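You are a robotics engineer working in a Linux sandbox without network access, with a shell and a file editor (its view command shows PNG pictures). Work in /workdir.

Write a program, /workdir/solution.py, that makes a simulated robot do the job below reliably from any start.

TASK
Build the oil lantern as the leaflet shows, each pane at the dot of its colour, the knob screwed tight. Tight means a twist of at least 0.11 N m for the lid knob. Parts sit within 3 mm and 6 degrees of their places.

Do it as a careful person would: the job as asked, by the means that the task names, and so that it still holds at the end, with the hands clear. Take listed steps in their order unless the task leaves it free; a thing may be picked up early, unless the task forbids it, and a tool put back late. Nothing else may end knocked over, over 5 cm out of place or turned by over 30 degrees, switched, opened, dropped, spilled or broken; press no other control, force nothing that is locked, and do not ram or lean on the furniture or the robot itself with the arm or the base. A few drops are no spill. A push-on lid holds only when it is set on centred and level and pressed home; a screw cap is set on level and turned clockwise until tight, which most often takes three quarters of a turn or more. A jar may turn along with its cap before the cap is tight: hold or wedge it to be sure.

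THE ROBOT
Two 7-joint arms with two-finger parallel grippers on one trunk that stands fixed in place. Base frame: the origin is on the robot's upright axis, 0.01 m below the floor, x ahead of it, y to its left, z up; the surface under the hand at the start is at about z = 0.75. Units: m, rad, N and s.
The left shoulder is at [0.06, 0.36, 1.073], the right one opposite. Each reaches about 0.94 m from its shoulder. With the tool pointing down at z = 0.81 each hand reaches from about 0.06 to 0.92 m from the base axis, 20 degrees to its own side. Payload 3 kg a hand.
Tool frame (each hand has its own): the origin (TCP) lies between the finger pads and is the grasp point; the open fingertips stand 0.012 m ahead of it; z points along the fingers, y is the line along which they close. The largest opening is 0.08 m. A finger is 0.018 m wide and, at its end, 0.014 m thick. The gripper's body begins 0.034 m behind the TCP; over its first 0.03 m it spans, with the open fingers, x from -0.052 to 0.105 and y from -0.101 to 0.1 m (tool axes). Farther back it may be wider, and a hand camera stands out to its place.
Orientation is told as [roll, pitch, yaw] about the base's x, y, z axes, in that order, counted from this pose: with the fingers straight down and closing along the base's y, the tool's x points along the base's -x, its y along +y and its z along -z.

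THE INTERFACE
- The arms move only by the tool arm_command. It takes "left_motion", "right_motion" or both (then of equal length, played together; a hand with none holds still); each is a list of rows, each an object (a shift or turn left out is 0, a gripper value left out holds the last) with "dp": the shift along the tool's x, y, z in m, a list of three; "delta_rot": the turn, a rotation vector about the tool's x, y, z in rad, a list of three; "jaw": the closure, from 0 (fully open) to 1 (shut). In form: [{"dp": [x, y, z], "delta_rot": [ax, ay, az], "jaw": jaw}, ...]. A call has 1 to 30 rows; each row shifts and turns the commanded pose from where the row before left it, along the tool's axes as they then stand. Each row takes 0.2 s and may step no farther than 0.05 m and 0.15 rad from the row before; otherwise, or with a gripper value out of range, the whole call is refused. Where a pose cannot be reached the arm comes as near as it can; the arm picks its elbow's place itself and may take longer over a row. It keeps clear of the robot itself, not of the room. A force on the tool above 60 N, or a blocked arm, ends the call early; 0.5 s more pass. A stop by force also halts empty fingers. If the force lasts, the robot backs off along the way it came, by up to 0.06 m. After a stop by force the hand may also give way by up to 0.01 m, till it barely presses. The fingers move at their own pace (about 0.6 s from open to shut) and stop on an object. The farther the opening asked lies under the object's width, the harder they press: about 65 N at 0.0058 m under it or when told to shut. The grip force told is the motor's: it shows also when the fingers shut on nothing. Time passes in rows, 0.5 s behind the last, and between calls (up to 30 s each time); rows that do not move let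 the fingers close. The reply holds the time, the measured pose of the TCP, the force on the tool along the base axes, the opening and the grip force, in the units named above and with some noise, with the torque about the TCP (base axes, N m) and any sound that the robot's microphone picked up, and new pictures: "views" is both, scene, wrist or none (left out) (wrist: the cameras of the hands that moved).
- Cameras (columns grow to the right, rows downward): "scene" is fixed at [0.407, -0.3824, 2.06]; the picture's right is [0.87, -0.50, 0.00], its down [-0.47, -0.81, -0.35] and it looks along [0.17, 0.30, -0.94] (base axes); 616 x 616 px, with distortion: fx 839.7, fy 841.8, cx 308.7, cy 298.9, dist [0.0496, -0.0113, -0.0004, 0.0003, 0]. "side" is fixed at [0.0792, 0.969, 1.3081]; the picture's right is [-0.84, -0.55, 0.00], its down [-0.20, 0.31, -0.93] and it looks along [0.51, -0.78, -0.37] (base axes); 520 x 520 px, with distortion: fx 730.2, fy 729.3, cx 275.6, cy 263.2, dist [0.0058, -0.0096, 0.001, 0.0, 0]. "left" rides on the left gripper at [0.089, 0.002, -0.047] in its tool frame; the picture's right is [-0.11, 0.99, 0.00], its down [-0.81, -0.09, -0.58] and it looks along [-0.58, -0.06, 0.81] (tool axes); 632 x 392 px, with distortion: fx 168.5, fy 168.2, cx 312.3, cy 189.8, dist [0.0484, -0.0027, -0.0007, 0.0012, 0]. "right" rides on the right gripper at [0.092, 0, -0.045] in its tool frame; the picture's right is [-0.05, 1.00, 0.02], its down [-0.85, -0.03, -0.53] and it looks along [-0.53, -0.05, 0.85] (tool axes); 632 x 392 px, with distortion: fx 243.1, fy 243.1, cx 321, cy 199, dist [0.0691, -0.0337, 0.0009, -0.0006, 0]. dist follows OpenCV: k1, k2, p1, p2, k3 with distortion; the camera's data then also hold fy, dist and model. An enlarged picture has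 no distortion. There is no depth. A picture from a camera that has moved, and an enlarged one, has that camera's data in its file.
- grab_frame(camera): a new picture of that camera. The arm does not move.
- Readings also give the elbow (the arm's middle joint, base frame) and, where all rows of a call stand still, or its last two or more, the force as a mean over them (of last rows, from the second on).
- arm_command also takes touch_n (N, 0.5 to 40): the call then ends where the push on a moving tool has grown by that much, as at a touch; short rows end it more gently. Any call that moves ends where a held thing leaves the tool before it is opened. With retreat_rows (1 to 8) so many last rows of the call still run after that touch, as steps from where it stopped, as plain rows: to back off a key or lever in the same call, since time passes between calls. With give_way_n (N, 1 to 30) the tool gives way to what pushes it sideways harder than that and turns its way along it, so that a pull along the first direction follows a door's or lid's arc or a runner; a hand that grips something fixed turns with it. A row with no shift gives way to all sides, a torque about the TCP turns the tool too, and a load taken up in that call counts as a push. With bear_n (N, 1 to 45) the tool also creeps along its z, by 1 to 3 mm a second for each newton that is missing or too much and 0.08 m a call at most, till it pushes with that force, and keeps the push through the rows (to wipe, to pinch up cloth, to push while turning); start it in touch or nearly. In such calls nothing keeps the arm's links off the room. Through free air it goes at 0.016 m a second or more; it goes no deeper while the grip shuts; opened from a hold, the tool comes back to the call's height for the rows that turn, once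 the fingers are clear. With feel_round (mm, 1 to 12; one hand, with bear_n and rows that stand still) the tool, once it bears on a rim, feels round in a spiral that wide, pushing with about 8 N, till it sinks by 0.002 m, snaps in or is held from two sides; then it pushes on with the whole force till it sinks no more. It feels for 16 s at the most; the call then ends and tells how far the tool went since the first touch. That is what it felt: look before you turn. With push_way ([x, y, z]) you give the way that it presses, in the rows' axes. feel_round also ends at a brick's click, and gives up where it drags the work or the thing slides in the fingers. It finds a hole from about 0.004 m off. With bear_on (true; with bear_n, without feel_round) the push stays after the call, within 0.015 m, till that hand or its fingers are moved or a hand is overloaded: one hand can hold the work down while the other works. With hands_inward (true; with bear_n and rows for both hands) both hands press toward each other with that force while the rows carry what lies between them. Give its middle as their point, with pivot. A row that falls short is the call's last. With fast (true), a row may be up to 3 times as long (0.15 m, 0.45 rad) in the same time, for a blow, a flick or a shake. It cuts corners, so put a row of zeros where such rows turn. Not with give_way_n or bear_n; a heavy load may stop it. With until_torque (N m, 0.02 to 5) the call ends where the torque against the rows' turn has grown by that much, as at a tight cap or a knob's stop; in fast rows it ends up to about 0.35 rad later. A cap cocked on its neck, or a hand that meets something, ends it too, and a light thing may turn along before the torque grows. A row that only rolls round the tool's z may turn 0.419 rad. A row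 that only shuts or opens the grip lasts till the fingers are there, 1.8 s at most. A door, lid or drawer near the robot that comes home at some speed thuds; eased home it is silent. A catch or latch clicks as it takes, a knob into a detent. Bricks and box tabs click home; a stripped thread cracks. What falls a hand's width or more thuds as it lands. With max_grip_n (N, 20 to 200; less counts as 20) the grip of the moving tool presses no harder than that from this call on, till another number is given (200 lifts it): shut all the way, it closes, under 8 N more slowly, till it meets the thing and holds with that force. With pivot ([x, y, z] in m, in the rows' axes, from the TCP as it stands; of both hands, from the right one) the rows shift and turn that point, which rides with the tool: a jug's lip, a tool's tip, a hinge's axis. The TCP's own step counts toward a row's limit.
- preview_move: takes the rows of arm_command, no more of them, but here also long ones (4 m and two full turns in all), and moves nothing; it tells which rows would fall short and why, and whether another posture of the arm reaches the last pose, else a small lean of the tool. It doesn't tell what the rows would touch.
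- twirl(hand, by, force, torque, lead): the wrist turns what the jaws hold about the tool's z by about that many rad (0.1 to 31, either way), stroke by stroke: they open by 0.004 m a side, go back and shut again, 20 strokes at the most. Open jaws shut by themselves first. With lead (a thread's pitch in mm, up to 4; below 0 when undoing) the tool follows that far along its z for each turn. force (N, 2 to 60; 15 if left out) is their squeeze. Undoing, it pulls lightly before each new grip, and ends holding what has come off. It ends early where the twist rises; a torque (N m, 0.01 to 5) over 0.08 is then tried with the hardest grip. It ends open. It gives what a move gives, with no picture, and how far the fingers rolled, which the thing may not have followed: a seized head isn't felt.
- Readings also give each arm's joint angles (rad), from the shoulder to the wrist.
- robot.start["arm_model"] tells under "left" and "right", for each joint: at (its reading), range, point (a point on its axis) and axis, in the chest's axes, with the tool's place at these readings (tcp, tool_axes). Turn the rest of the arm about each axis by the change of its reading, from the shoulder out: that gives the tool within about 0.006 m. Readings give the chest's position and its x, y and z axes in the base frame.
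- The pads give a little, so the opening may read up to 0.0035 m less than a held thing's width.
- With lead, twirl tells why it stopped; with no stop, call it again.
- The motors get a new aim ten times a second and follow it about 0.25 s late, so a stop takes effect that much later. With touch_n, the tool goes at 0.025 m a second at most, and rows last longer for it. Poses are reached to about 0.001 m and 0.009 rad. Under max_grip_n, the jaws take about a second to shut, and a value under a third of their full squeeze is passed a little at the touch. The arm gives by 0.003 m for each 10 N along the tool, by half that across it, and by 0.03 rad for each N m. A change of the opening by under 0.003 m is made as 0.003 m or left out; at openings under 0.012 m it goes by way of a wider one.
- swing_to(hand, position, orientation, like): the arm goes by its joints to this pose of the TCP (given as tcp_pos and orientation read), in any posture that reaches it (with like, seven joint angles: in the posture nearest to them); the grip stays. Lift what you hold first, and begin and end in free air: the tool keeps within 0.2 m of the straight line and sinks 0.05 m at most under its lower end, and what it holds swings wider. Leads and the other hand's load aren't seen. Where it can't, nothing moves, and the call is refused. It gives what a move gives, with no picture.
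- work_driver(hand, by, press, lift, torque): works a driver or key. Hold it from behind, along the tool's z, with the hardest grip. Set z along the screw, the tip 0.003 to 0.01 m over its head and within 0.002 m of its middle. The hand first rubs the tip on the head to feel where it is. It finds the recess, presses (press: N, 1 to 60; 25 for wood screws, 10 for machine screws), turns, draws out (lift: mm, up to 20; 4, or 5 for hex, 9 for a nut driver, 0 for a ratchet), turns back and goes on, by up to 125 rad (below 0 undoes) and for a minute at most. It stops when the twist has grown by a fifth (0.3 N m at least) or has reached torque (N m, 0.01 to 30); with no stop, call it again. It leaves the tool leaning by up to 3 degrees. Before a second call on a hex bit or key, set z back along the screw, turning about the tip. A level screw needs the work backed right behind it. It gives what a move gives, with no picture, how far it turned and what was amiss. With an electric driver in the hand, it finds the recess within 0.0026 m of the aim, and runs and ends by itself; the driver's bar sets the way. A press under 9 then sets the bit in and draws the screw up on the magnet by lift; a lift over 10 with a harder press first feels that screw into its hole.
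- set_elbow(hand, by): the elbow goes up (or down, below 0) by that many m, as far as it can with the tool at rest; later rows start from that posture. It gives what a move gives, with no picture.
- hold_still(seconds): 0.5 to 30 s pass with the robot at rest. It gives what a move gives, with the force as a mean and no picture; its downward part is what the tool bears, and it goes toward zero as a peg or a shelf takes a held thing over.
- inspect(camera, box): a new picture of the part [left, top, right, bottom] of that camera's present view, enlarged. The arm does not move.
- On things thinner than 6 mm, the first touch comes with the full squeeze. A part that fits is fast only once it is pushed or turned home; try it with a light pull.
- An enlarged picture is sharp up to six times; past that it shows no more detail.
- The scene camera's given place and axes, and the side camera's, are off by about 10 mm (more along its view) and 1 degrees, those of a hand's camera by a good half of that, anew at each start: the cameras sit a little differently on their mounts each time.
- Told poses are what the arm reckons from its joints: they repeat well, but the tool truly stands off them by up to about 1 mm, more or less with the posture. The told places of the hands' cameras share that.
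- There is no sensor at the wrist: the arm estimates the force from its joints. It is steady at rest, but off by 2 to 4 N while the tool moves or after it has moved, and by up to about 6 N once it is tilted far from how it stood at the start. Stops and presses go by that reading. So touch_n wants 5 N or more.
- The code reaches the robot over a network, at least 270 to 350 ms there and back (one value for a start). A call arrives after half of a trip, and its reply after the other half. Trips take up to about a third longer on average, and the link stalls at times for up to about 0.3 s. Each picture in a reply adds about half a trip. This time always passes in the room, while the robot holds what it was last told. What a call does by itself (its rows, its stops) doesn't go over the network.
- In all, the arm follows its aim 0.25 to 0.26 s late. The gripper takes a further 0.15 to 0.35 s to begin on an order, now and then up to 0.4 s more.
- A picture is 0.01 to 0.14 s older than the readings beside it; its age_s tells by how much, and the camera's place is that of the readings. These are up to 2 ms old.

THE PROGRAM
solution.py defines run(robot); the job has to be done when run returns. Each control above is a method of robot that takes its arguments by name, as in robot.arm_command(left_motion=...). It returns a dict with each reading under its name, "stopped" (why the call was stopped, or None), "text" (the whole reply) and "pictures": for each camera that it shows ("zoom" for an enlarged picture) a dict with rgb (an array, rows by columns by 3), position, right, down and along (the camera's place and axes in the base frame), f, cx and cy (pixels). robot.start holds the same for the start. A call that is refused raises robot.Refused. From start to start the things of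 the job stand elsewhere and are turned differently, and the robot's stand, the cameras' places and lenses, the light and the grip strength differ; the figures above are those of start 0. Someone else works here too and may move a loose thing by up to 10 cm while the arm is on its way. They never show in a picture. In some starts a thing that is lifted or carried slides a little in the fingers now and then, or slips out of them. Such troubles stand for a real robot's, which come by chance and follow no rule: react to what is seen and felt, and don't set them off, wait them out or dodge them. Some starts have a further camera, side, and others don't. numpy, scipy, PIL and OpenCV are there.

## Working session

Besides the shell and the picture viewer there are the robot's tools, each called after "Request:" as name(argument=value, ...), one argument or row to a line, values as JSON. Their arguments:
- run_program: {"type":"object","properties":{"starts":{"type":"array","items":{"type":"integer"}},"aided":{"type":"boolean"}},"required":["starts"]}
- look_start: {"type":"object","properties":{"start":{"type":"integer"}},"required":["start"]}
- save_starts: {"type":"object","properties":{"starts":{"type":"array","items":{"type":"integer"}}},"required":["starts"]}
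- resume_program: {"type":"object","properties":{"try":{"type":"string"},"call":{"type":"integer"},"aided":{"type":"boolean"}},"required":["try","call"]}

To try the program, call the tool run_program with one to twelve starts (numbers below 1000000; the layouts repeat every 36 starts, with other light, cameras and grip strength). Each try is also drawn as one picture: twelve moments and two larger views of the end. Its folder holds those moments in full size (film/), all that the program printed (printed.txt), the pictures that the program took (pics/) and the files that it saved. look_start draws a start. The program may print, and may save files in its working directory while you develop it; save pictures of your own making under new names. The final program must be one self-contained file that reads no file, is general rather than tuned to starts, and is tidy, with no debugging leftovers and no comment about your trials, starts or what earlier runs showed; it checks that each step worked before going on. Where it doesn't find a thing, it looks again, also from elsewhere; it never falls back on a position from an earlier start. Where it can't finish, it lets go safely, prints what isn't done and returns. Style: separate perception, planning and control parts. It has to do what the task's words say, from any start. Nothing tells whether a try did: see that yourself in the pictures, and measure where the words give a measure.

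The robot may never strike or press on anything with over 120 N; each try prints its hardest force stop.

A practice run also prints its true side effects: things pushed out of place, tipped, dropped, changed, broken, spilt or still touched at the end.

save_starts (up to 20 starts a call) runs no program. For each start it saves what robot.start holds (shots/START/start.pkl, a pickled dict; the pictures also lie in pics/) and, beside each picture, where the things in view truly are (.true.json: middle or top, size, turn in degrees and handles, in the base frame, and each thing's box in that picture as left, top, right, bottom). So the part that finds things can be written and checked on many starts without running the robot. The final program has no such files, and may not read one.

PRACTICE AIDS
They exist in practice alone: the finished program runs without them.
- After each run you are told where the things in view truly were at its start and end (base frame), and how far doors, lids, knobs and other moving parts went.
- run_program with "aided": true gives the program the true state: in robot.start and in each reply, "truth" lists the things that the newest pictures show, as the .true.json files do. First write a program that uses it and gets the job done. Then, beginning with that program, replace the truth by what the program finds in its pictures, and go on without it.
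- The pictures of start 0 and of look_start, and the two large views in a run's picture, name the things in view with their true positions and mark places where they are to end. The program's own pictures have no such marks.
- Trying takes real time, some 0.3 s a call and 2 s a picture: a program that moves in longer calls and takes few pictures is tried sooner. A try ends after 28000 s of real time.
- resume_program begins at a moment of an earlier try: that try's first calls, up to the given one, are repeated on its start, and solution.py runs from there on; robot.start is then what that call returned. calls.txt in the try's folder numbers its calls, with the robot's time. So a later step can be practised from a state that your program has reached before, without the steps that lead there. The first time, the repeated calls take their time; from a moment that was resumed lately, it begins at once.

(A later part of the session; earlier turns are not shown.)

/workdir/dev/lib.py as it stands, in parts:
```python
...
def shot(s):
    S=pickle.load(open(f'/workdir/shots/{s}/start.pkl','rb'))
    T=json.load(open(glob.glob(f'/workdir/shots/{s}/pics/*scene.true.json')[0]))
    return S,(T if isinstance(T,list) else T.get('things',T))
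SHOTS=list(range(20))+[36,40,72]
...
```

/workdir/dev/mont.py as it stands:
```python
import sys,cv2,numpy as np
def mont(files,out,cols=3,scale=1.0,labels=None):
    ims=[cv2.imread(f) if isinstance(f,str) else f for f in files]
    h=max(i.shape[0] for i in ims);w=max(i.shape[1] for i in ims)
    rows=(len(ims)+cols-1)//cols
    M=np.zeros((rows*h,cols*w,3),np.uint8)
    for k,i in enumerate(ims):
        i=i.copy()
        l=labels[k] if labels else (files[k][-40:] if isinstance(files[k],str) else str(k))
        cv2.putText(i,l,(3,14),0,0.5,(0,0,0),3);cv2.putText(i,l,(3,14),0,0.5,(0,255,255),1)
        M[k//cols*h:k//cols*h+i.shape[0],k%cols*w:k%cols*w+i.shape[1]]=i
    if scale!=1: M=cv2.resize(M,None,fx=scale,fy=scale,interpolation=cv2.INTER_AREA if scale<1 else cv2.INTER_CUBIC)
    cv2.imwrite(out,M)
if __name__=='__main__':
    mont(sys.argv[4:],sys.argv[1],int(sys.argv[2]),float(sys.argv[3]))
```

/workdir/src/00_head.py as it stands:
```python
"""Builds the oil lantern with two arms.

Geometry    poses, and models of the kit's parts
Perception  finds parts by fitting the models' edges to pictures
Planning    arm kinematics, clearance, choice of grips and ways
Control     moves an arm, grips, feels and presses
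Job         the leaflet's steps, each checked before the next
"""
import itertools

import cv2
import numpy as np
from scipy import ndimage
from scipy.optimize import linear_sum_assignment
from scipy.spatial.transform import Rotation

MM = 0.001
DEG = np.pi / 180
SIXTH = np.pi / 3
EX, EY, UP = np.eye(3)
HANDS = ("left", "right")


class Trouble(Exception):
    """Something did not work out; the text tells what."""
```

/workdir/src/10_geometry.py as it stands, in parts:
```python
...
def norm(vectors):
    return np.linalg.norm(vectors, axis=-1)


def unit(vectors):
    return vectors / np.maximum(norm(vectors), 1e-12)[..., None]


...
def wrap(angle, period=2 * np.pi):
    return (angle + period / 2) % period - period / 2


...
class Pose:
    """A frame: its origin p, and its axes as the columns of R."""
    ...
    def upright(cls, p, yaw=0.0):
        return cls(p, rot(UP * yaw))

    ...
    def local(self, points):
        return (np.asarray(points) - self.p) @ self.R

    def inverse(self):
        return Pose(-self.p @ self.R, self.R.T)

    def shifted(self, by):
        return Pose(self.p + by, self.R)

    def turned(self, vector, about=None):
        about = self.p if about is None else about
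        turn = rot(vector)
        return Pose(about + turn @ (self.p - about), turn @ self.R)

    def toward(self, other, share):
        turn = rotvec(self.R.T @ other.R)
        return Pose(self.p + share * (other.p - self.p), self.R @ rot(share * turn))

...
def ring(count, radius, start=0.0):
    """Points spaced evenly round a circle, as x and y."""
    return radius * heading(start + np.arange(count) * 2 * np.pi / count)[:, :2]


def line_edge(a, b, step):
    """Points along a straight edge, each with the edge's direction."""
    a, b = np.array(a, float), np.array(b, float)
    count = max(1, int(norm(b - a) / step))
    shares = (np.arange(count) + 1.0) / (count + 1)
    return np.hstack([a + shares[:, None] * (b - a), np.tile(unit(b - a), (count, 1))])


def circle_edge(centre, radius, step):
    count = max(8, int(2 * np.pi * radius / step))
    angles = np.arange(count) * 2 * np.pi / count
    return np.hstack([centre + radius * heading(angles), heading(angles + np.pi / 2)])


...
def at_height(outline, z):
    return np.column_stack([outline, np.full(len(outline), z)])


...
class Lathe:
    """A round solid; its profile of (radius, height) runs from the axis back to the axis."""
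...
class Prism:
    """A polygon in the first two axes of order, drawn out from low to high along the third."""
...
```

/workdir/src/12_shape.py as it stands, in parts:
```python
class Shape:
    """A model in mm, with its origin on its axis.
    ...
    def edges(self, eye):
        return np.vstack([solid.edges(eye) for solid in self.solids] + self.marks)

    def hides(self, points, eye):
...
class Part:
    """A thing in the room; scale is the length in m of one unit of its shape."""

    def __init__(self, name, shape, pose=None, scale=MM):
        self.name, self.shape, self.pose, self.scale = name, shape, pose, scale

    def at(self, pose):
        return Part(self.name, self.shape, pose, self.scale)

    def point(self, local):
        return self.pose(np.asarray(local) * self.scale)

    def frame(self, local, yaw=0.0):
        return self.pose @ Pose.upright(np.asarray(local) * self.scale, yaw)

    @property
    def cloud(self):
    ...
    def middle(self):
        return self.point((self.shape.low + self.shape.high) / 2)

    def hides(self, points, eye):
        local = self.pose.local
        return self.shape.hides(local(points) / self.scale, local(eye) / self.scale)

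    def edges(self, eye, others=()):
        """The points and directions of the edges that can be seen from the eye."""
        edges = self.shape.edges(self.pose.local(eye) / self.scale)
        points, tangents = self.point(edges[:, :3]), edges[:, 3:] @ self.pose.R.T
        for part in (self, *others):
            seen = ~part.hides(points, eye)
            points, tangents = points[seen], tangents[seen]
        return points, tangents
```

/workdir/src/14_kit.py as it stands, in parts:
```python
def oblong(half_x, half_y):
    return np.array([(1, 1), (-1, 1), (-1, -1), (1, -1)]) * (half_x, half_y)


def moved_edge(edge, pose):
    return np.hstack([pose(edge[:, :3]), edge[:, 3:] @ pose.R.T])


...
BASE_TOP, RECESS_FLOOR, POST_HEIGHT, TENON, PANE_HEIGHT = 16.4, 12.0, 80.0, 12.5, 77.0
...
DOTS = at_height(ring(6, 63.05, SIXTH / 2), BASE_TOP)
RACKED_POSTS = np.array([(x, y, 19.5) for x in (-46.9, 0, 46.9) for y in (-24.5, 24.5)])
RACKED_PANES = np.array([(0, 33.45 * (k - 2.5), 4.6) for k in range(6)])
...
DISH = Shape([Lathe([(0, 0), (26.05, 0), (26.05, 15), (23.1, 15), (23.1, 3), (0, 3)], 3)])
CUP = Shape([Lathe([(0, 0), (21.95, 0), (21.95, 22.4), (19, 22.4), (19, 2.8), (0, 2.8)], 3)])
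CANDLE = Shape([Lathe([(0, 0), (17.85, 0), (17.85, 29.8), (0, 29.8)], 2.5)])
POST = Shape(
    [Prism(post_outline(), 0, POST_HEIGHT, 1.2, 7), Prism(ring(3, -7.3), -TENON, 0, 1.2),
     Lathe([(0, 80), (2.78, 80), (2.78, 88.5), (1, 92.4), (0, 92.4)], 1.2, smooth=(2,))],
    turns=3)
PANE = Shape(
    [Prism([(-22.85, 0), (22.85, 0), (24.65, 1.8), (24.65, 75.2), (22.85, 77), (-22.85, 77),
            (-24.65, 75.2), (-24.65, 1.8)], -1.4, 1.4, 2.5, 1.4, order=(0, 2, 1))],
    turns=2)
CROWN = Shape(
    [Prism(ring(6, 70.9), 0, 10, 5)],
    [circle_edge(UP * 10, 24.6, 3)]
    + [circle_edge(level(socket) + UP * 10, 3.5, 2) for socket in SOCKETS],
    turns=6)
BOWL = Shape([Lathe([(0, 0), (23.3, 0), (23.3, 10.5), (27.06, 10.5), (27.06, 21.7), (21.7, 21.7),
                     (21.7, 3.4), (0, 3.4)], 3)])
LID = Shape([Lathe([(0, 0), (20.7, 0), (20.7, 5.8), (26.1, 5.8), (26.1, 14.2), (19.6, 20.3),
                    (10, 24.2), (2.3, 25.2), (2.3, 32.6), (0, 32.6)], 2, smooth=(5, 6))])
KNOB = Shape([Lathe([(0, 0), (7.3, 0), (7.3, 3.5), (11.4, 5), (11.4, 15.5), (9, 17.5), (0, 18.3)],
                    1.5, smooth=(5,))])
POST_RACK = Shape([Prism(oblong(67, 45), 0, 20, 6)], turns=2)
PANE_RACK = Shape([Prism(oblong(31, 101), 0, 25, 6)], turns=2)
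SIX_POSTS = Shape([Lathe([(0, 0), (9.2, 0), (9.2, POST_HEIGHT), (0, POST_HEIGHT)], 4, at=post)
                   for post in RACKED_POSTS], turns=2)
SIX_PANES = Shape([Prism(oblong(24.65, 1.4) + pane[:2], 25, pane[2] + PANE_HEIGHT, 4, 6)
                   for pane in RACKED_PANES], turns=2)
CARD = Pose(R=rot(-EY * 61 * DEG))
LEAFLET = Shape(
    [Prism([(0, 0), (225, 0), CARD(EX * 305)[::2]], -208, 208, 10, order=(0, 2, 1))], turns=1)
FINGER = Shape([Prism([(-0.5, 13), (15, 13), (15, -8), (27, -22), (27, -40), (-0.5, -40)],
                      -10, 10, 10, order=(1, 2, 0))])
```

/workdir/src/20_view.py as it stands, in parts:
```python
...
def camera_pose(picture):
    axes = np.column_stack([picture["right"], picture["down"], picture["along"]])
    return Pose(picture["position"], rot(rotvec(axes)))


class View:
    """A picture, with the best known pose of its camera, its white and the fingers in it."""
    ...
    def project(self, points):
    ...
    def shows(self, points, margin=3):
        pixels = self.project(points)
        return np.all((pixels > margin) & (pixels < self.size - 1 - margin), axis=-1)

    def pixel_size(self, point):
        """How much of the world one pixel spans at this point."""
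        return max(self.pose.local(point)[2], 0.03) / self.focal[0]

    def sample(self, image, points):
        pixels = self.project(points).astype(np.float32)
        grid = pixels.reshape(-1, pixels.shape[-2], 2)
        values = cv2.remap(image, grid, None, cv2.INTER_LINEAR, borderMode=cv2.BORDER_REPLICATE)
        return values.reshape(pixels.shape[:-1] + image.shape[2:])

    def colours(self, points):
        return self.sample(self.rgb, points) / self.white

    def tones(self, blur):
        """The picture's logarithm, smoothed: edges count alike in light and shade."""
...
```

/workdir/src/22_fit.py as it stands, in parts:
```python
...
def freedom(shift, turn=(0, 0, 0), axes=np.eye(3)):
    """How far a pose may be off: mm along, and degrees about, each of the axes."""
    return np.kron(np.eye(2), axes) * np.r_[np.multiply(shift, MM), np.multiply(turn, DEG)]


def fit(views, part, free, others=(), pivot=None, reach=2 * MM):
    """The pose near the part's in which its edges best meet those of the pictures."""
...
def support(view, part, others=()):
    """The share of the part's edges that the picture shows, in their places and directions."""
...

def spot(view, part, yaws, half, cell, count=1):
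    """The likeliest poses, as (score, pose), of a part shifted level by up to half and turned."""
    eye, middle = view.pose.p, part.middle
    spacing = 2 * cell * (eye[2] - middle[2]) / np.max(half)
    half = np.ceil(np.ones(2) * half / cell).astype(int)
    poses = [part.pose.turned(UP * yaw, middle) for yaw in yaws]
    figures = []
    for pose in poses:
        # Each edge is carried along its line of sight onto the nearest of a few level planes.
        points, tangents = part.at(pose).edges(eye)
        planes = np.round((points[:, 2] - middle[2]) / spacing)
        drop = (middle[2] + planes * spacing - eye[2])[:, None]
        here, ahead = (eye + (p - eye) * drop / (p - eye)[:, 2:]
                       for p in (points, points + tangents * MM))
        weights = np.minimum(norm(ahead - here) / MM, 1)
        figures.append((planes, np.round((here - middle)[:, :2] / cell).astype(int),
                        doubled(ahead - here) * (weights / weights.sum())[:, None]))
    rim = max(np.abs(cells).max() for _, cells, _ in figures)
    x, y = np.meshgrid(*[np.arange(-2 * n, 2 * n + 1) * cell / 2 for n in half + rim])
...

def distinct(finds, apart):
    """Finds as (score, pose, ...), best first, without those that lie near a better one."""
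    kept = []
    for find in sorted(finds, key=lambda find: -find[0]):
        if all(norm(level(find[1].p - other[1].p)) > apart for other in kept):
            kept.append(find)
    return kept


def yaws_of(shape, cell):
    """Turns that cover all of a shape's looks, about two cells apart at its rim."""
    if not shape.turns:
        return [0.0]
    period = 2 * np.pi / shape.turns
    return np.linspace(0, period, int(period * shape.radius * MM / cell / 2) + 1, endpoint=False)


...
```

View /workdir/view/a.png

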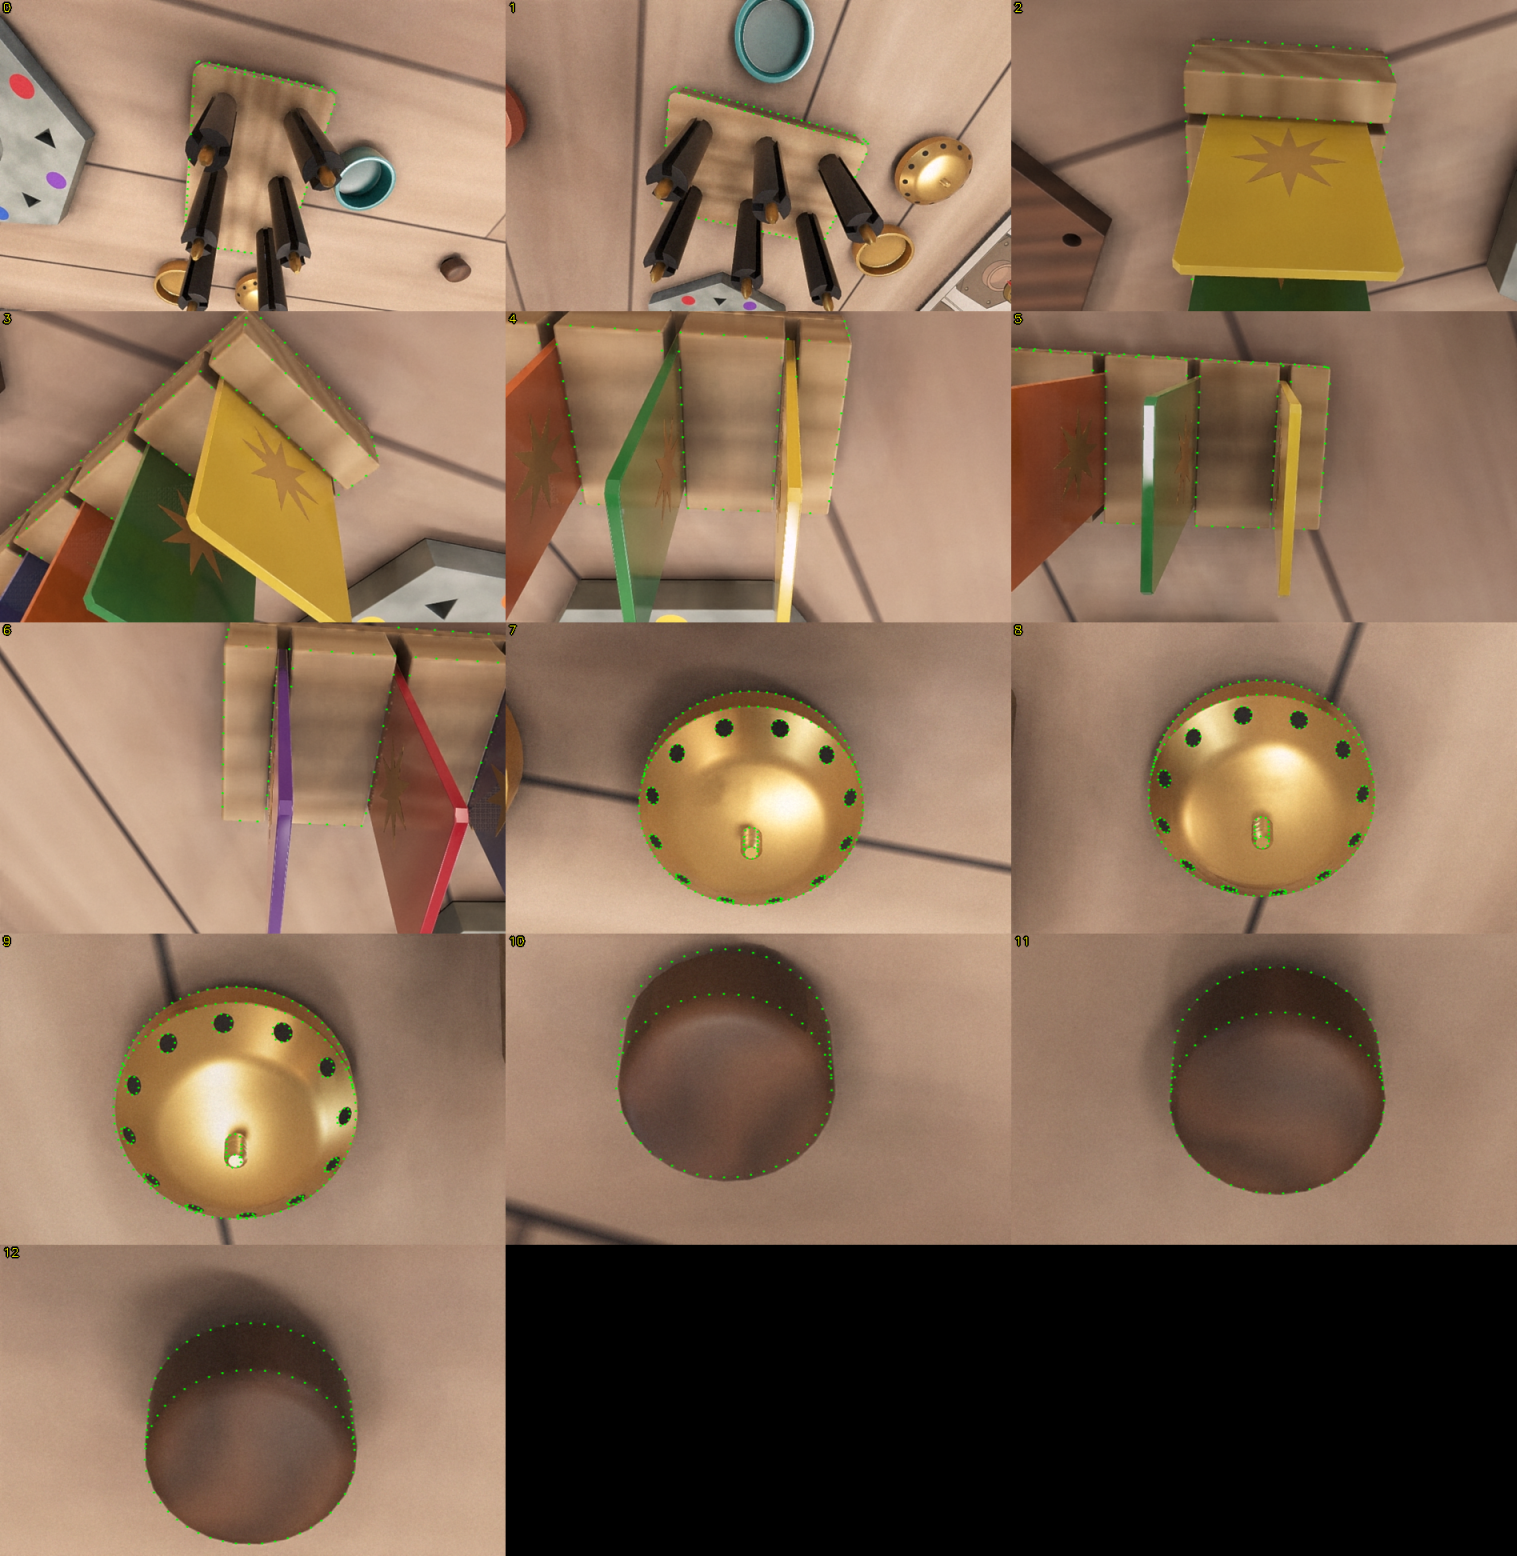

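```bash
cd /workdir; cat runs/015_start4/solution.py | tail -32; grep -v '^\.\.\.\.' runs/015_start4/printed.txt | grep -v '^ *$' | cut -c1-200 | tail -22; grep -h "felt\|spiral\|feel" runs/010_start4/printed.txt | cut -c1-330 | head -5; cd dev; python -c "
from lib import *
M=[]
for s in SHOTS:
    S,T=shot(s)
    for h in HANDS:
        t=Pose(S[h+'_tcp_pos'],Rotation.from_euler('xyz',S[h+'_orientation']).as_matrix()@np.diag([-1,1,-1.]));m=t.inverse()@camera_pose(S['pictures'][h]);M.append(np.r_[m.p*1e3,m.R[:,2],t.p,S['arm_model'][h]['point'][0],S['chest position']])
print(np.min(M,0));print(np.max(M,0))"
```

```text
import sys,os; sys.path.insert(0,'/workdir/dev')
from xl import *
def run(robot):
    robot.start.update(robot.hold_still(seconds=0.5))
    x=Y(robot)
    try: job(x)
    finally: x.save('x1.pkl');print(' '*3000)
def job(x):
    BL=np.array([645.2,-78.0,755.8]);T=BL*1e-3+(0,0,.115);h='left'
    def tell(r):
        extra=[l for l in r['text'].split('\n') if not l.startswith(('left_','right_','time_s','chest','left joints','right joints'))]
        print(r['left_tcp_pos'],'yaw',round(r['left_orientation'][2]*57.3),'F',r['left_ft_force'][2],'T',r['left_wrist_torque'][2],[(t['name'],t['yaw'],t['tilt'],t['foot_top_z'][1]) for t in r['truth'] if any(s in t['name'] for s in('lid','bowl'))],len(r['truth']),extra)
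    def turn(a,n,**k):
        r=x.call('arm_command',left_motion=[{'delta_rot':[0,0,a/n]}]*n+[{}]*2,views='wrist',**k);tell(r);return r
    def rel(r):
        t={t['name']:t for t in r['truth']}
        print('   rel',(t['lid knob']['yaw']-t['pierced lid']['yaw']+180)%360-180)
    def series(n,a,**k):
        T=[x.call('arm_command',left_motion=[{'delta_rot':[0,0,a]}],**k)['left_wrist_torque'][2] for i in range(n)]
        print('series',k,a,np.mean(T).round(3),np.std(T).round(3),T);rel(turn(0,1,**k))
    rel(turn(0,5,bear_n=40));rel(turn(-1.2,6,bear_n=40))
    x.call('arm_command',left_motion=[{'dp':[0,0,-0.012]}]*2+[{}]);x.show(h)
    x.jaw(h,0.035);turn(-3.2,8)
    x.go(h,[0.6464,-0.078,0.893],Rrpy(0,0,1.2));x.jaw(h,0,max_grip_n=200)
    turn(0,5,bear_n=5)
    series(12,0.05,bear_n=5)
    rel(turn(0.8,4,bear_n=5))
    for f in (5,10,20,30,45):
        turn(0,5,bear_n=f);series(14,0.05,bear_n=f)
    x.look('side',T,0.03)
[0.6471, -0.0777, 0.893] yaw -11 F 6.4 T 0.11 [('oil bowl', 46.0, 0, 0.856), ('pierced lid', -35.0, 0, 0.882), ('lid knob', -28.0, 0, 0.893)] 16 []
   rel 7.0
[0.6474, -0.0779, 0.893] yaw -11 F 4.9 T 0.1 [('oil bowl', 46.0, 0, 0.856), ('pierced lid', -35.0, 0, 0.882), ('lid knob', -28.0, 0, 0.893)] 16 []
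series {'bear_n': 5} 0.05 0.078 0.07 [-0.1, 0.07, 0.17, 0.03, 0.16, 0.09, 0.09, 0.13, 0.13, 0.04, 0.08, 0.11, -0.02, 0.11]
[0.6475, -0.0781, 0.893] yaw -51 F 4.0 T 0.11 [('oil bowl', 44.0, 0, 0.856), ('pierced lid', -73.0, 0, 0.882), ('lid knob', -68.0, 0, 0.893)] 16 []
   rel 5.0
[0.6475, -0.0781, 0.893] yaw -51 F 10.6 T 0.1 [('oil bowl', 44.0, 0, 0.856), ('pierced lid', -73.0, 0, 0.882), ('lid knob', -68.0, 0, 0.893)] 16 []
series {'bear_n': 10} 0.05 0.107 0.075 [0.08, 0.22, 0.18, 0.13, 0.17, 0.18, 0.17, 0.16, 0.01, 0.12, -0.02, 0.01, 0.07, 0.02]
[0.6477, -0.0787, 0.8928] yaw -91 F 10.8 T 0.01 [('oil bowl', 42.0, 0, 0.856), ('pierced lid', -107.0, 0, 0.882), ('lid knob', -108.0, 0, 0.893)] 16 []
   rel -1.0
[0.6479, -0.0788, 0.8928] yaw -91 F 19.8 T -0.02 [('oil bowl', 42.0, 0, 0.856), ('pierced lid', -107.0, 0, 0.882), ('lid knob', -108.0, 0, 0.893)] 16 []
series {'bear_n': 20} 0.05 0.183 0.088 [0.15, 0.19, 0.22, 0.26, 0.2, 0.31, 0.16, 0.21, 0.21, 0.28, 0.19, 0.14, -0.07, 0.11]
[0.649, -0.079, 0.8925] yaw -131 F 20.5 T 0.09 [('oil bowl', 41.0, 0, 0.856), ('pierced lid', -142.0, 0, 0.882), ('lid knob', -147.0, 0, 0.893)] 16 []
   rel -5.0
[0.6491, -0.079, 0.8924] yaw -131 F 29.2 T 0.06 [('oil bowl', 41.0, 0, 0.856), ('pierced lid', -142.0, 0, 0.882), ('lid knob', -147.0, 0, 0.893)] 16 []
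series {'bear_n': 30} 0.05 0.281 0.07 [0.17, 0.26, 0.31, 0.2, 0.28, 0.39, 0.32, 0.28, 0.44, 0.27, 0.29, 0.28, 0.27, 0.18]
[0.6496, -0.0798, 0.8921] yaw -171 F 30.1 T 0.15 [('oil bowl', 40.0, 0, 0.856), ('pierced lid', 179.0, 0, 0.882), ('lid knob', 174.0, 0, 0.893)] 16 []
   rel -5.0
[0.6502, -0.0799, 0.892] yaw -172 F 44.2 T 0.11 [('oil bowl', 40.0, 0, 0.856), ('pierced lid', 179.0, 0, 0.882), ('lid knob', 174.0, 0, 0.893)] 16 []
series {'bear_n': 45} 0.05 0.379 0.081 [0.36, 0.42, 0.46, 0.34, 0.59, 0.33, 0.38, 0.44, 0.32, 0.34, 0.23, 0.33, 0.36, 0.4]
[0.6507, -0.0804, 0.8886] yaw 149 F 45.3 T 0.32 [('oil bowl', 39.0, 0, 0.856), ('pierced lid', 143.0, 0, 0.882), ('lid knob', 138.0, 0, 0.893)] 16 []
   rel -5.0
[ 83.4    -6.2   -46.8    -0.629  -0.066   0.778   0.404  -0.599   0.971   0.06   -0.36    0.     -0.     -0.      1.073]
[ 93.892   7.    -40.122  -0.49    0.065   0.871   0.665   0.435   1.094   0.06    0.36    0.      0.      0.      1.073]
```

```bash
cd /workdir; python - <<'E'
import re
def sub(f,a,b):
    s=open(f).read();assert a in s,(f,a);open(f,'w').write(s.replace(a,b))
sub('src/00_head.py','import itertools\n','import itertools\nfrom collections import namedtuple\n')
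sub('src/00_head.py','import linear_sum_assignment','import least_squares, linear_sum_assignment')
sub('src/00_head.py','HANDS = ("left", "right")','DOWN = np.diag([-1.0, 1.0, -1.0])\nHANDS = {"left": 1, "right": -1}')
sub('src/00_head.py','''tells what."""
''','''tells what."""


class Lost(Trouble):
    """A part is not where it was believed to be."""

    def __init__(self, part):
        super().__init__(f"the {part.name} is not where it was")
        self.part = part
''')
sub('src/12_shape.py','''    """A thing in the room; scale is the length in m of one unit of its shape."""

    def __init__(self, name, shape, pose=None, scale=MM):
        self.name, self.shape, self.pose, self.scale = name, shape, pose, scale

    def at(self, pose):
        return Part(self.name, self.shape, pose, self.scale)
''','''    """A thing in the room, loose or in a seat; scale is the length of one unit of its shape."""

    def __init__(self, name, shape, pose=None, scale=MM, seat=None):
        self.name, self.shape, self.pose, self.scale, self.seat = name, shape, pose, scale, seat

    def at(self, pose):
        return Part(self.name, self.shape, pose, self.scale, self.seat)

    @property
    def root(self):
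        """The lowest of the things that carry this one."""
        return self.seat.holder.root if self.seat else self

    @property
    def radius(self):
        return self.shape.radius * self.scale

    @property
    def extent(self):
        """How far the part reaches from its middle."""
        return np.hypot(self.shape.radius, (self.shape.high - self.shape.low)[2] / 2) * self.scale
''')
sub('src/12_shape.py','''        for part in (self, *others):
            seen = ~part.hides(points, eye)
            points, tangents = points[seen], tangents[seen]
        return points, tangents
''','''        sight = unit(self.middle - eye)
        for part in (self, *others):
            if norm(np.cross(part.middle - eye, sight)) < part.extent + self.extent:
                seen = ~part.hides(points, eye)
                points, tangents = points[seen], tangents[seen]
        return points, tangents


class Seat:
    """A place for a part in a holder, which it enters from above by depth; lengths in mm."""

    def __init__(self, holder, place, depth, yaw=0.0):
        self.holder, self.place, self.depth, self.yaw = holder, place, depth, yaw

    @property
    def pose(self):
        return self.holder.frame(self.place, self.yaw)
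''')
s=open('src/14_kit.py').read()
a=s.index('LID = Shape');b=s.index('CARD = ')
s=s[:a]+'''LID = Shape(
    [Lathe([(0, 0), (20.7, 0), (20.7, 5.8), (26.07, 5.8), (26.07, 14.9), (19.6, 20.6), (10, 24.2),
            (1.8, 25.2), (1.8, 32.5), (0, 32.5)], 2, smooth=(5, 6))],
    [moved_edge(circle_edge(0, 1.93, 2),
                Pose(R=rot(UP * k * SIXTH / 2)) @ Pose((23.14, 0, 18), rot(EY * 41.5 * DEG)))
     for k in range(12)],
    turns=12)
KNOB = Shape([Lathe([(0, 0), (7.3, 0), (7.3, 3.5), (11.55, 5.6), (11.55, 15.5), (9, 17.3), (0, 18.3)],
                    1.5, smooth=(5,))])
POST_RACK = Shape([Prism(oblong(67.9, 43.9), 0, 19.8, 5)], turns=2)
PANE_RACK = Shape(
    [Prism(oblong(31.5, 100.5), 0, 23.4, 6)],
    [line_edge((-31.5, y + side, 23.4), (31.5, y + side, 23.4), 8)
     for y in RACKED_PANES[:, 1] for side in (-2.3, 2.3)],
    turns=2)
'''+s[b:]
s=s.rstrip()+'''

# What a rack holds: the shape, where and how deep it sits, and its outline as seen from afar.
Stock = namedtuple("Stock", "shape places depth outlines")
STOCKS = {
    POST_RACK: Stock(POST, RACKED_POSTS, TENON, [
        Lathe([(0, 0), (9.2, 0), (9.2, POST_HEIGHT), (0, POST_HEIGHT)], 4, at=place)
        for place in RACKED_POSTS]),
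    PANE_RACK: Stock(PANE, RACKED_PANES, 19, [
        Prism(oblong(24.65, 1.4) + place[:2], 23.4, place[2] + PANE_HEIGHT, 4, 6)
        for place in RACKED_PANES]),
}

# Ways to grip an upright part: the width between the pads, the height of the fingertips, the play
# of the open jaws and the distance from the axis (mm), the hand's yaws, the force and a cost.
Pinch = namedtuple("Pinch", "width tips play aside yaws force cost",
                   defaults=(14, 0, (0,), 40, 0))
PINCHES = {
    DISH: [Pinch(52.1, 5.6)],
    CUP: [Pinch(43.9, 13.2)],
    CANDLE: [Pinch(35.7, 20.8)],
    POST: [Pinch(18.4, 55, play=10, yaws=(0, np.pi), force=60)],
    PANE: [Pinch(2.8, 55), Pinch(49.3, 55, yaws=(np.pi / 2,), cost=2)],
    CROWN: [Pinch(37.6, 1.5, play=13, aside=43, yaws=(0, np.pi), force=60)],
    BOWL: [Pinch(54.1, 11.7)],
    LID: [Pinch(52.1, 7.2)],
    KNOB: [Pinch(22.8, 3, force=60)],
}

'''
open('src/14_kit.py','w').write(s)
sub('src/22_fit.py','def spot(view, part, yaws, half, cell, count=1):','def spot(view, part, yaws, half, cell, count=1, others=()):')
sub('src/22_fit.py','''        points, tangents = part.at(pose).edges(eye)
''','''        points, tangents = part.at(pose).edges(eye, others)
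        if not len(points):
            return []
''')
E
cat > src/24_camera.py <<'E'

class Camera:
    """One of the robot's cameras; fix tells how it truly sits against its told pose."""

    def __init__(self, robot, name, arm=None):
        self.robot, self.name, self.arm = robot, name, arm
        self.first = robot.start["pictures"][name]
        self.mount, self.shots = self.carrier.inverse() @ camera_pose(self.first), 1
        self.fix, self.white = Pose(), np.ones(3)

    @property
    def carrier(self):
        return self.arm.pose if self.arm else Pose()

    @property
    def outlook(self):
        """The present view, for its geometry alone."""
        return View(self.first, self.carrier @ self.mount @ self.fix)

    def view(self, picture):
        told, fingers = camera_pose(picture), []
        if self.arm:
            self.shots += 1
            self.mount = self.mount.toward(self.carrier.inverse() @ told, 1 / self.shots)
            self.arm.pose = told @ self.mount.inverse()
            pad = Pose(EY * self.arm.width / 2)
            fingers = [Part("finger", FINGER, self.arm.pose @ Pose(R=rot(UP * turn)) @ pad)
                       for turn in (0, np.pi)]
        return View(picture, told @ self.fix, self.white, fingers)

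    def frame(self):
        return self.view(self.robot.grab_frame(camera=self.name)["pictures"][self.name])

    def zoom(self, part, margin):
        """An enlarged picture of the part and what lies within the margin round it."""
        outlook = self.outlook
        pixels, rim = outlook.project(part.cloud), margin / outlook.pixel_size(part.middle)
        low = np.clip(pixels.min(0) - rim, 0, outlook.size - 30)
        high = np.clip(pixels.max(0) + rim, low + 30, outlook.size)
        lack = np.maximum(outlook.size / 6 - (high - low), 0) / 2
        box = np.r_[np.maximum(low - lack, 0), np.minimum(high + lack, outlook.size)]
        reply = self.robot.inspect(camera=self.name, box=box.astype(int).tolist())
        return self.view(reply["pictures"]["zoom"])


class Gauge:
    """Works out the base's size and pose, and how the cameras sit, from sights of the base."""

    BASE_SPREAD = np.array([50 * MM, 50 * MM, 8 * MM, 5 * DEG, 0.06 * MM])
    CAMERA_SPREAD = np.repeat([8 * MM, DEG, 0.6 * MM], 3)

    def __init__(self, base):
        self.guess, self.sights, self.cameras = base.at(base.pose), [], []

    def add(self, camera, view, seen):
        """Takes in the base as it appears in one more view; gives the best estimate so far."""
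        self.sights.append((camera, camera_pose(view.picture), view.pose.local(seen.point(DOTS))))
        if camera not in self.cameras:
            self.cameras.append(camera)
        grey = np.median(view.colours(seen.point(at_height(ring(24, 40), BASE_TOP))), axis=0)
        camera.white = view.white * grey / grey.mean()
        state = np.zeros(5 + 9 * len(self.cameras))
        state = least_squares(self.misses, state, method="lm").x
        base, fixes = self.unpack(least_squares(self.misses, state, loss="soft_l1", f_scale=2).x)
        for camera, (_, fix) in fixes.items():
            camera.fix = fix
        return base

    def unpack(self, state):
        """The base, and for each camera the shift of what carries it and its fix."""
        change = state[:5] * self.BASE_SPREAD
        base = self.guess.at(self.guess.pose.turned(UP * change[3]).shifted(change[:3]))
        base.scale += change[4]
        changes = state[5:].reshape(-1, 9) * self.CAMERA_SPREAD
        return base, {camera: (Pose(change[6:]), Pose(change[:3], rot(change[3:6])))
                      for camera, change in zip(self.cameras, changes)}

    def misses(self, state):
        base, fixes = self.unpack(state)
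        misses = [state]
        for camera, told, dots in self.sights:
            shift, fix = fixes[camera]
            expected = unit((shift @ told @ fix).local(base.point(DOTS))) * norm(dots)[:, None]
            misses.append((expected - dots).ravel() / (0.15 * MM))
        return np.concatenate(misses)


def find_leaflet(view, table):
    """The leaflet's pose, by the bare paper between its columns of drawings and by its edges."""
    up, along = np.meshgrid((38, 135, 220), np.linspace(-198, 198, 9))
    spots = CARD(np.dstack([up, along, 0 * up]).reshape(-1, 3)) * MM
    paper = np.repeat(np.arange(9) % 2 == 0, 3)
    x, y = np.meshgrid(np.arange(0.6, 1.15, 0.01), np.arange(-0.5, 0.5, 0.01))
    feet = np.dstack([x, y, np.full(x.shape, table)]).reshape(-1, 1, 3)
    pale = view.tones(5 * MM / view.pixel_size(feet.mean((0, 1)))).min(2)
    finds = []
    for yaw in np.arange(-45, 46, 3) * DEG:
        points = feet + spots @ rot(UP * yaw).T
        values, shown = view.sample(pale, points), view.shows(points)
        steps = (values[:, 3:] - values[:, :-3]) * np.where(paper[3:], 1, -1)
        scores = (np.tanh(steps / 0.3) * shown[:, 3:] * shown[:, :-3]).mean(1)
        finds.append((scores.max(), Pose.upright(feet[scores.argmax(), 0], yaw)))
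    leaflet = Part("leaflet", LEAFLET, best(finds)[1])
    return spot(view, leaflet, np.arange(-5, 6) * DEG, 18 * MM, 3 * MM)[0][1]


def recognise(view, part, others, half, turn=0.0):
    """The best fit, as (support, pose), of a part that may be shifted by half and turned by turn."""
    cell = max(view.pixel_size(part.middle), part.radius / 35, half / 25)
    yaws = [yaw for yaw in yaws_of(part.shape, cell)
            if abs(wrap(yaw, 2 * np.pi / max(part.shape.turns, 1))) <= turn]
    finds = spot(view, part, yaws, half, cell, 2, (*view.fingers, *others))
    lean = 1.0 if part.seat else 0.1
    free = freedom((2, 2, 0.7), (lean, lean, 4 if part.shape.turns else 0))
    poses = [fit([view], part.at(pose), free, others, reach=max(1.2 * cell, 1.5 * MM))
             for pose in [part.pose] + [pose for _, pose in finds]]
    return best([(support(view, part.at(pose), others), pose) for pose in poses])


def recognise_held(view, part, tool, others):
    """The best fit, as (support, pose), of a part that may have slid or swung between the pads."""
    def fitted(start, free, handicap):
        pose = fit([view], part.at(start), free, others, tool.p)
        return support(view, part.at(pose), others) - handicap, pose

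    firm = fitted(part.pose, freedom((0.7, 0.5, 0.7), (0.7, 0.7, 1.5), tool.R), 0)
    loose = freedom((3, 0.5, 3), (0.7, 4, 1.5), tool.R)
    finds = [firm, fitted(part.pose, loose, 0.05)]
    if best(finds)[0] < 0.55:
        for slide, swing in itertools.product(range(-4, 17, 4), range(-12, 13, 3)):
            start = part.pose.shifted(-UP * slide * MM).turned(tool.R[:, 1] * swing * DEG, tool.p)
            finds.append(fitted(start, loose, 0.08))
    return best(finds)


def tint(view, part, others=()):
    """The colour of what can be seen of a part."""
    points = part.middle + (part.cloud - part.middle) * np.array([0.4, 0.7, 0.9])[:, None, None]
    points = points.reshape(-1, 3)
    for other in (*view.fingers, *others):
        seen = ~other.hides(points, view.pose.p)
        points = points[seen] if seen.any() else points
    return np.median(view.colours(points), axis=0)

E
python - <<'E'
def sub(f,a,b):
    s=open(f).read();assert a in s,(f,a);open(f,'w').write(s.replace(a,b))
sub('/workdir/src/22_fit.py','def distinct(','''def best(finds):
    return max(finds, key=lambda find: find[0])


def distinct(''')
E
cat > dev/ed.py <<'E'
def sub(f,a,b):
    import glob
    f=glob.glob(f'/workdir/src/{f}*')[0] if not f.startswith('/') else f
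    s=open(f).read();assert s.count(a)==1,(f,s.count(a),a);open(f,'w').write(s.replace(a,b))
def between(f,a,b,new):
    import glob
    f=glob.glob(f'/workdir/src/{f}*')[0] if not f.startswith('/') else f
    s=open(f).read();i=s.index(a);j=s.index(b,i+1) if b else len(s);open(f,'w').write(s[:i]+new+s[j:])
E
```

```text
(no output)
```

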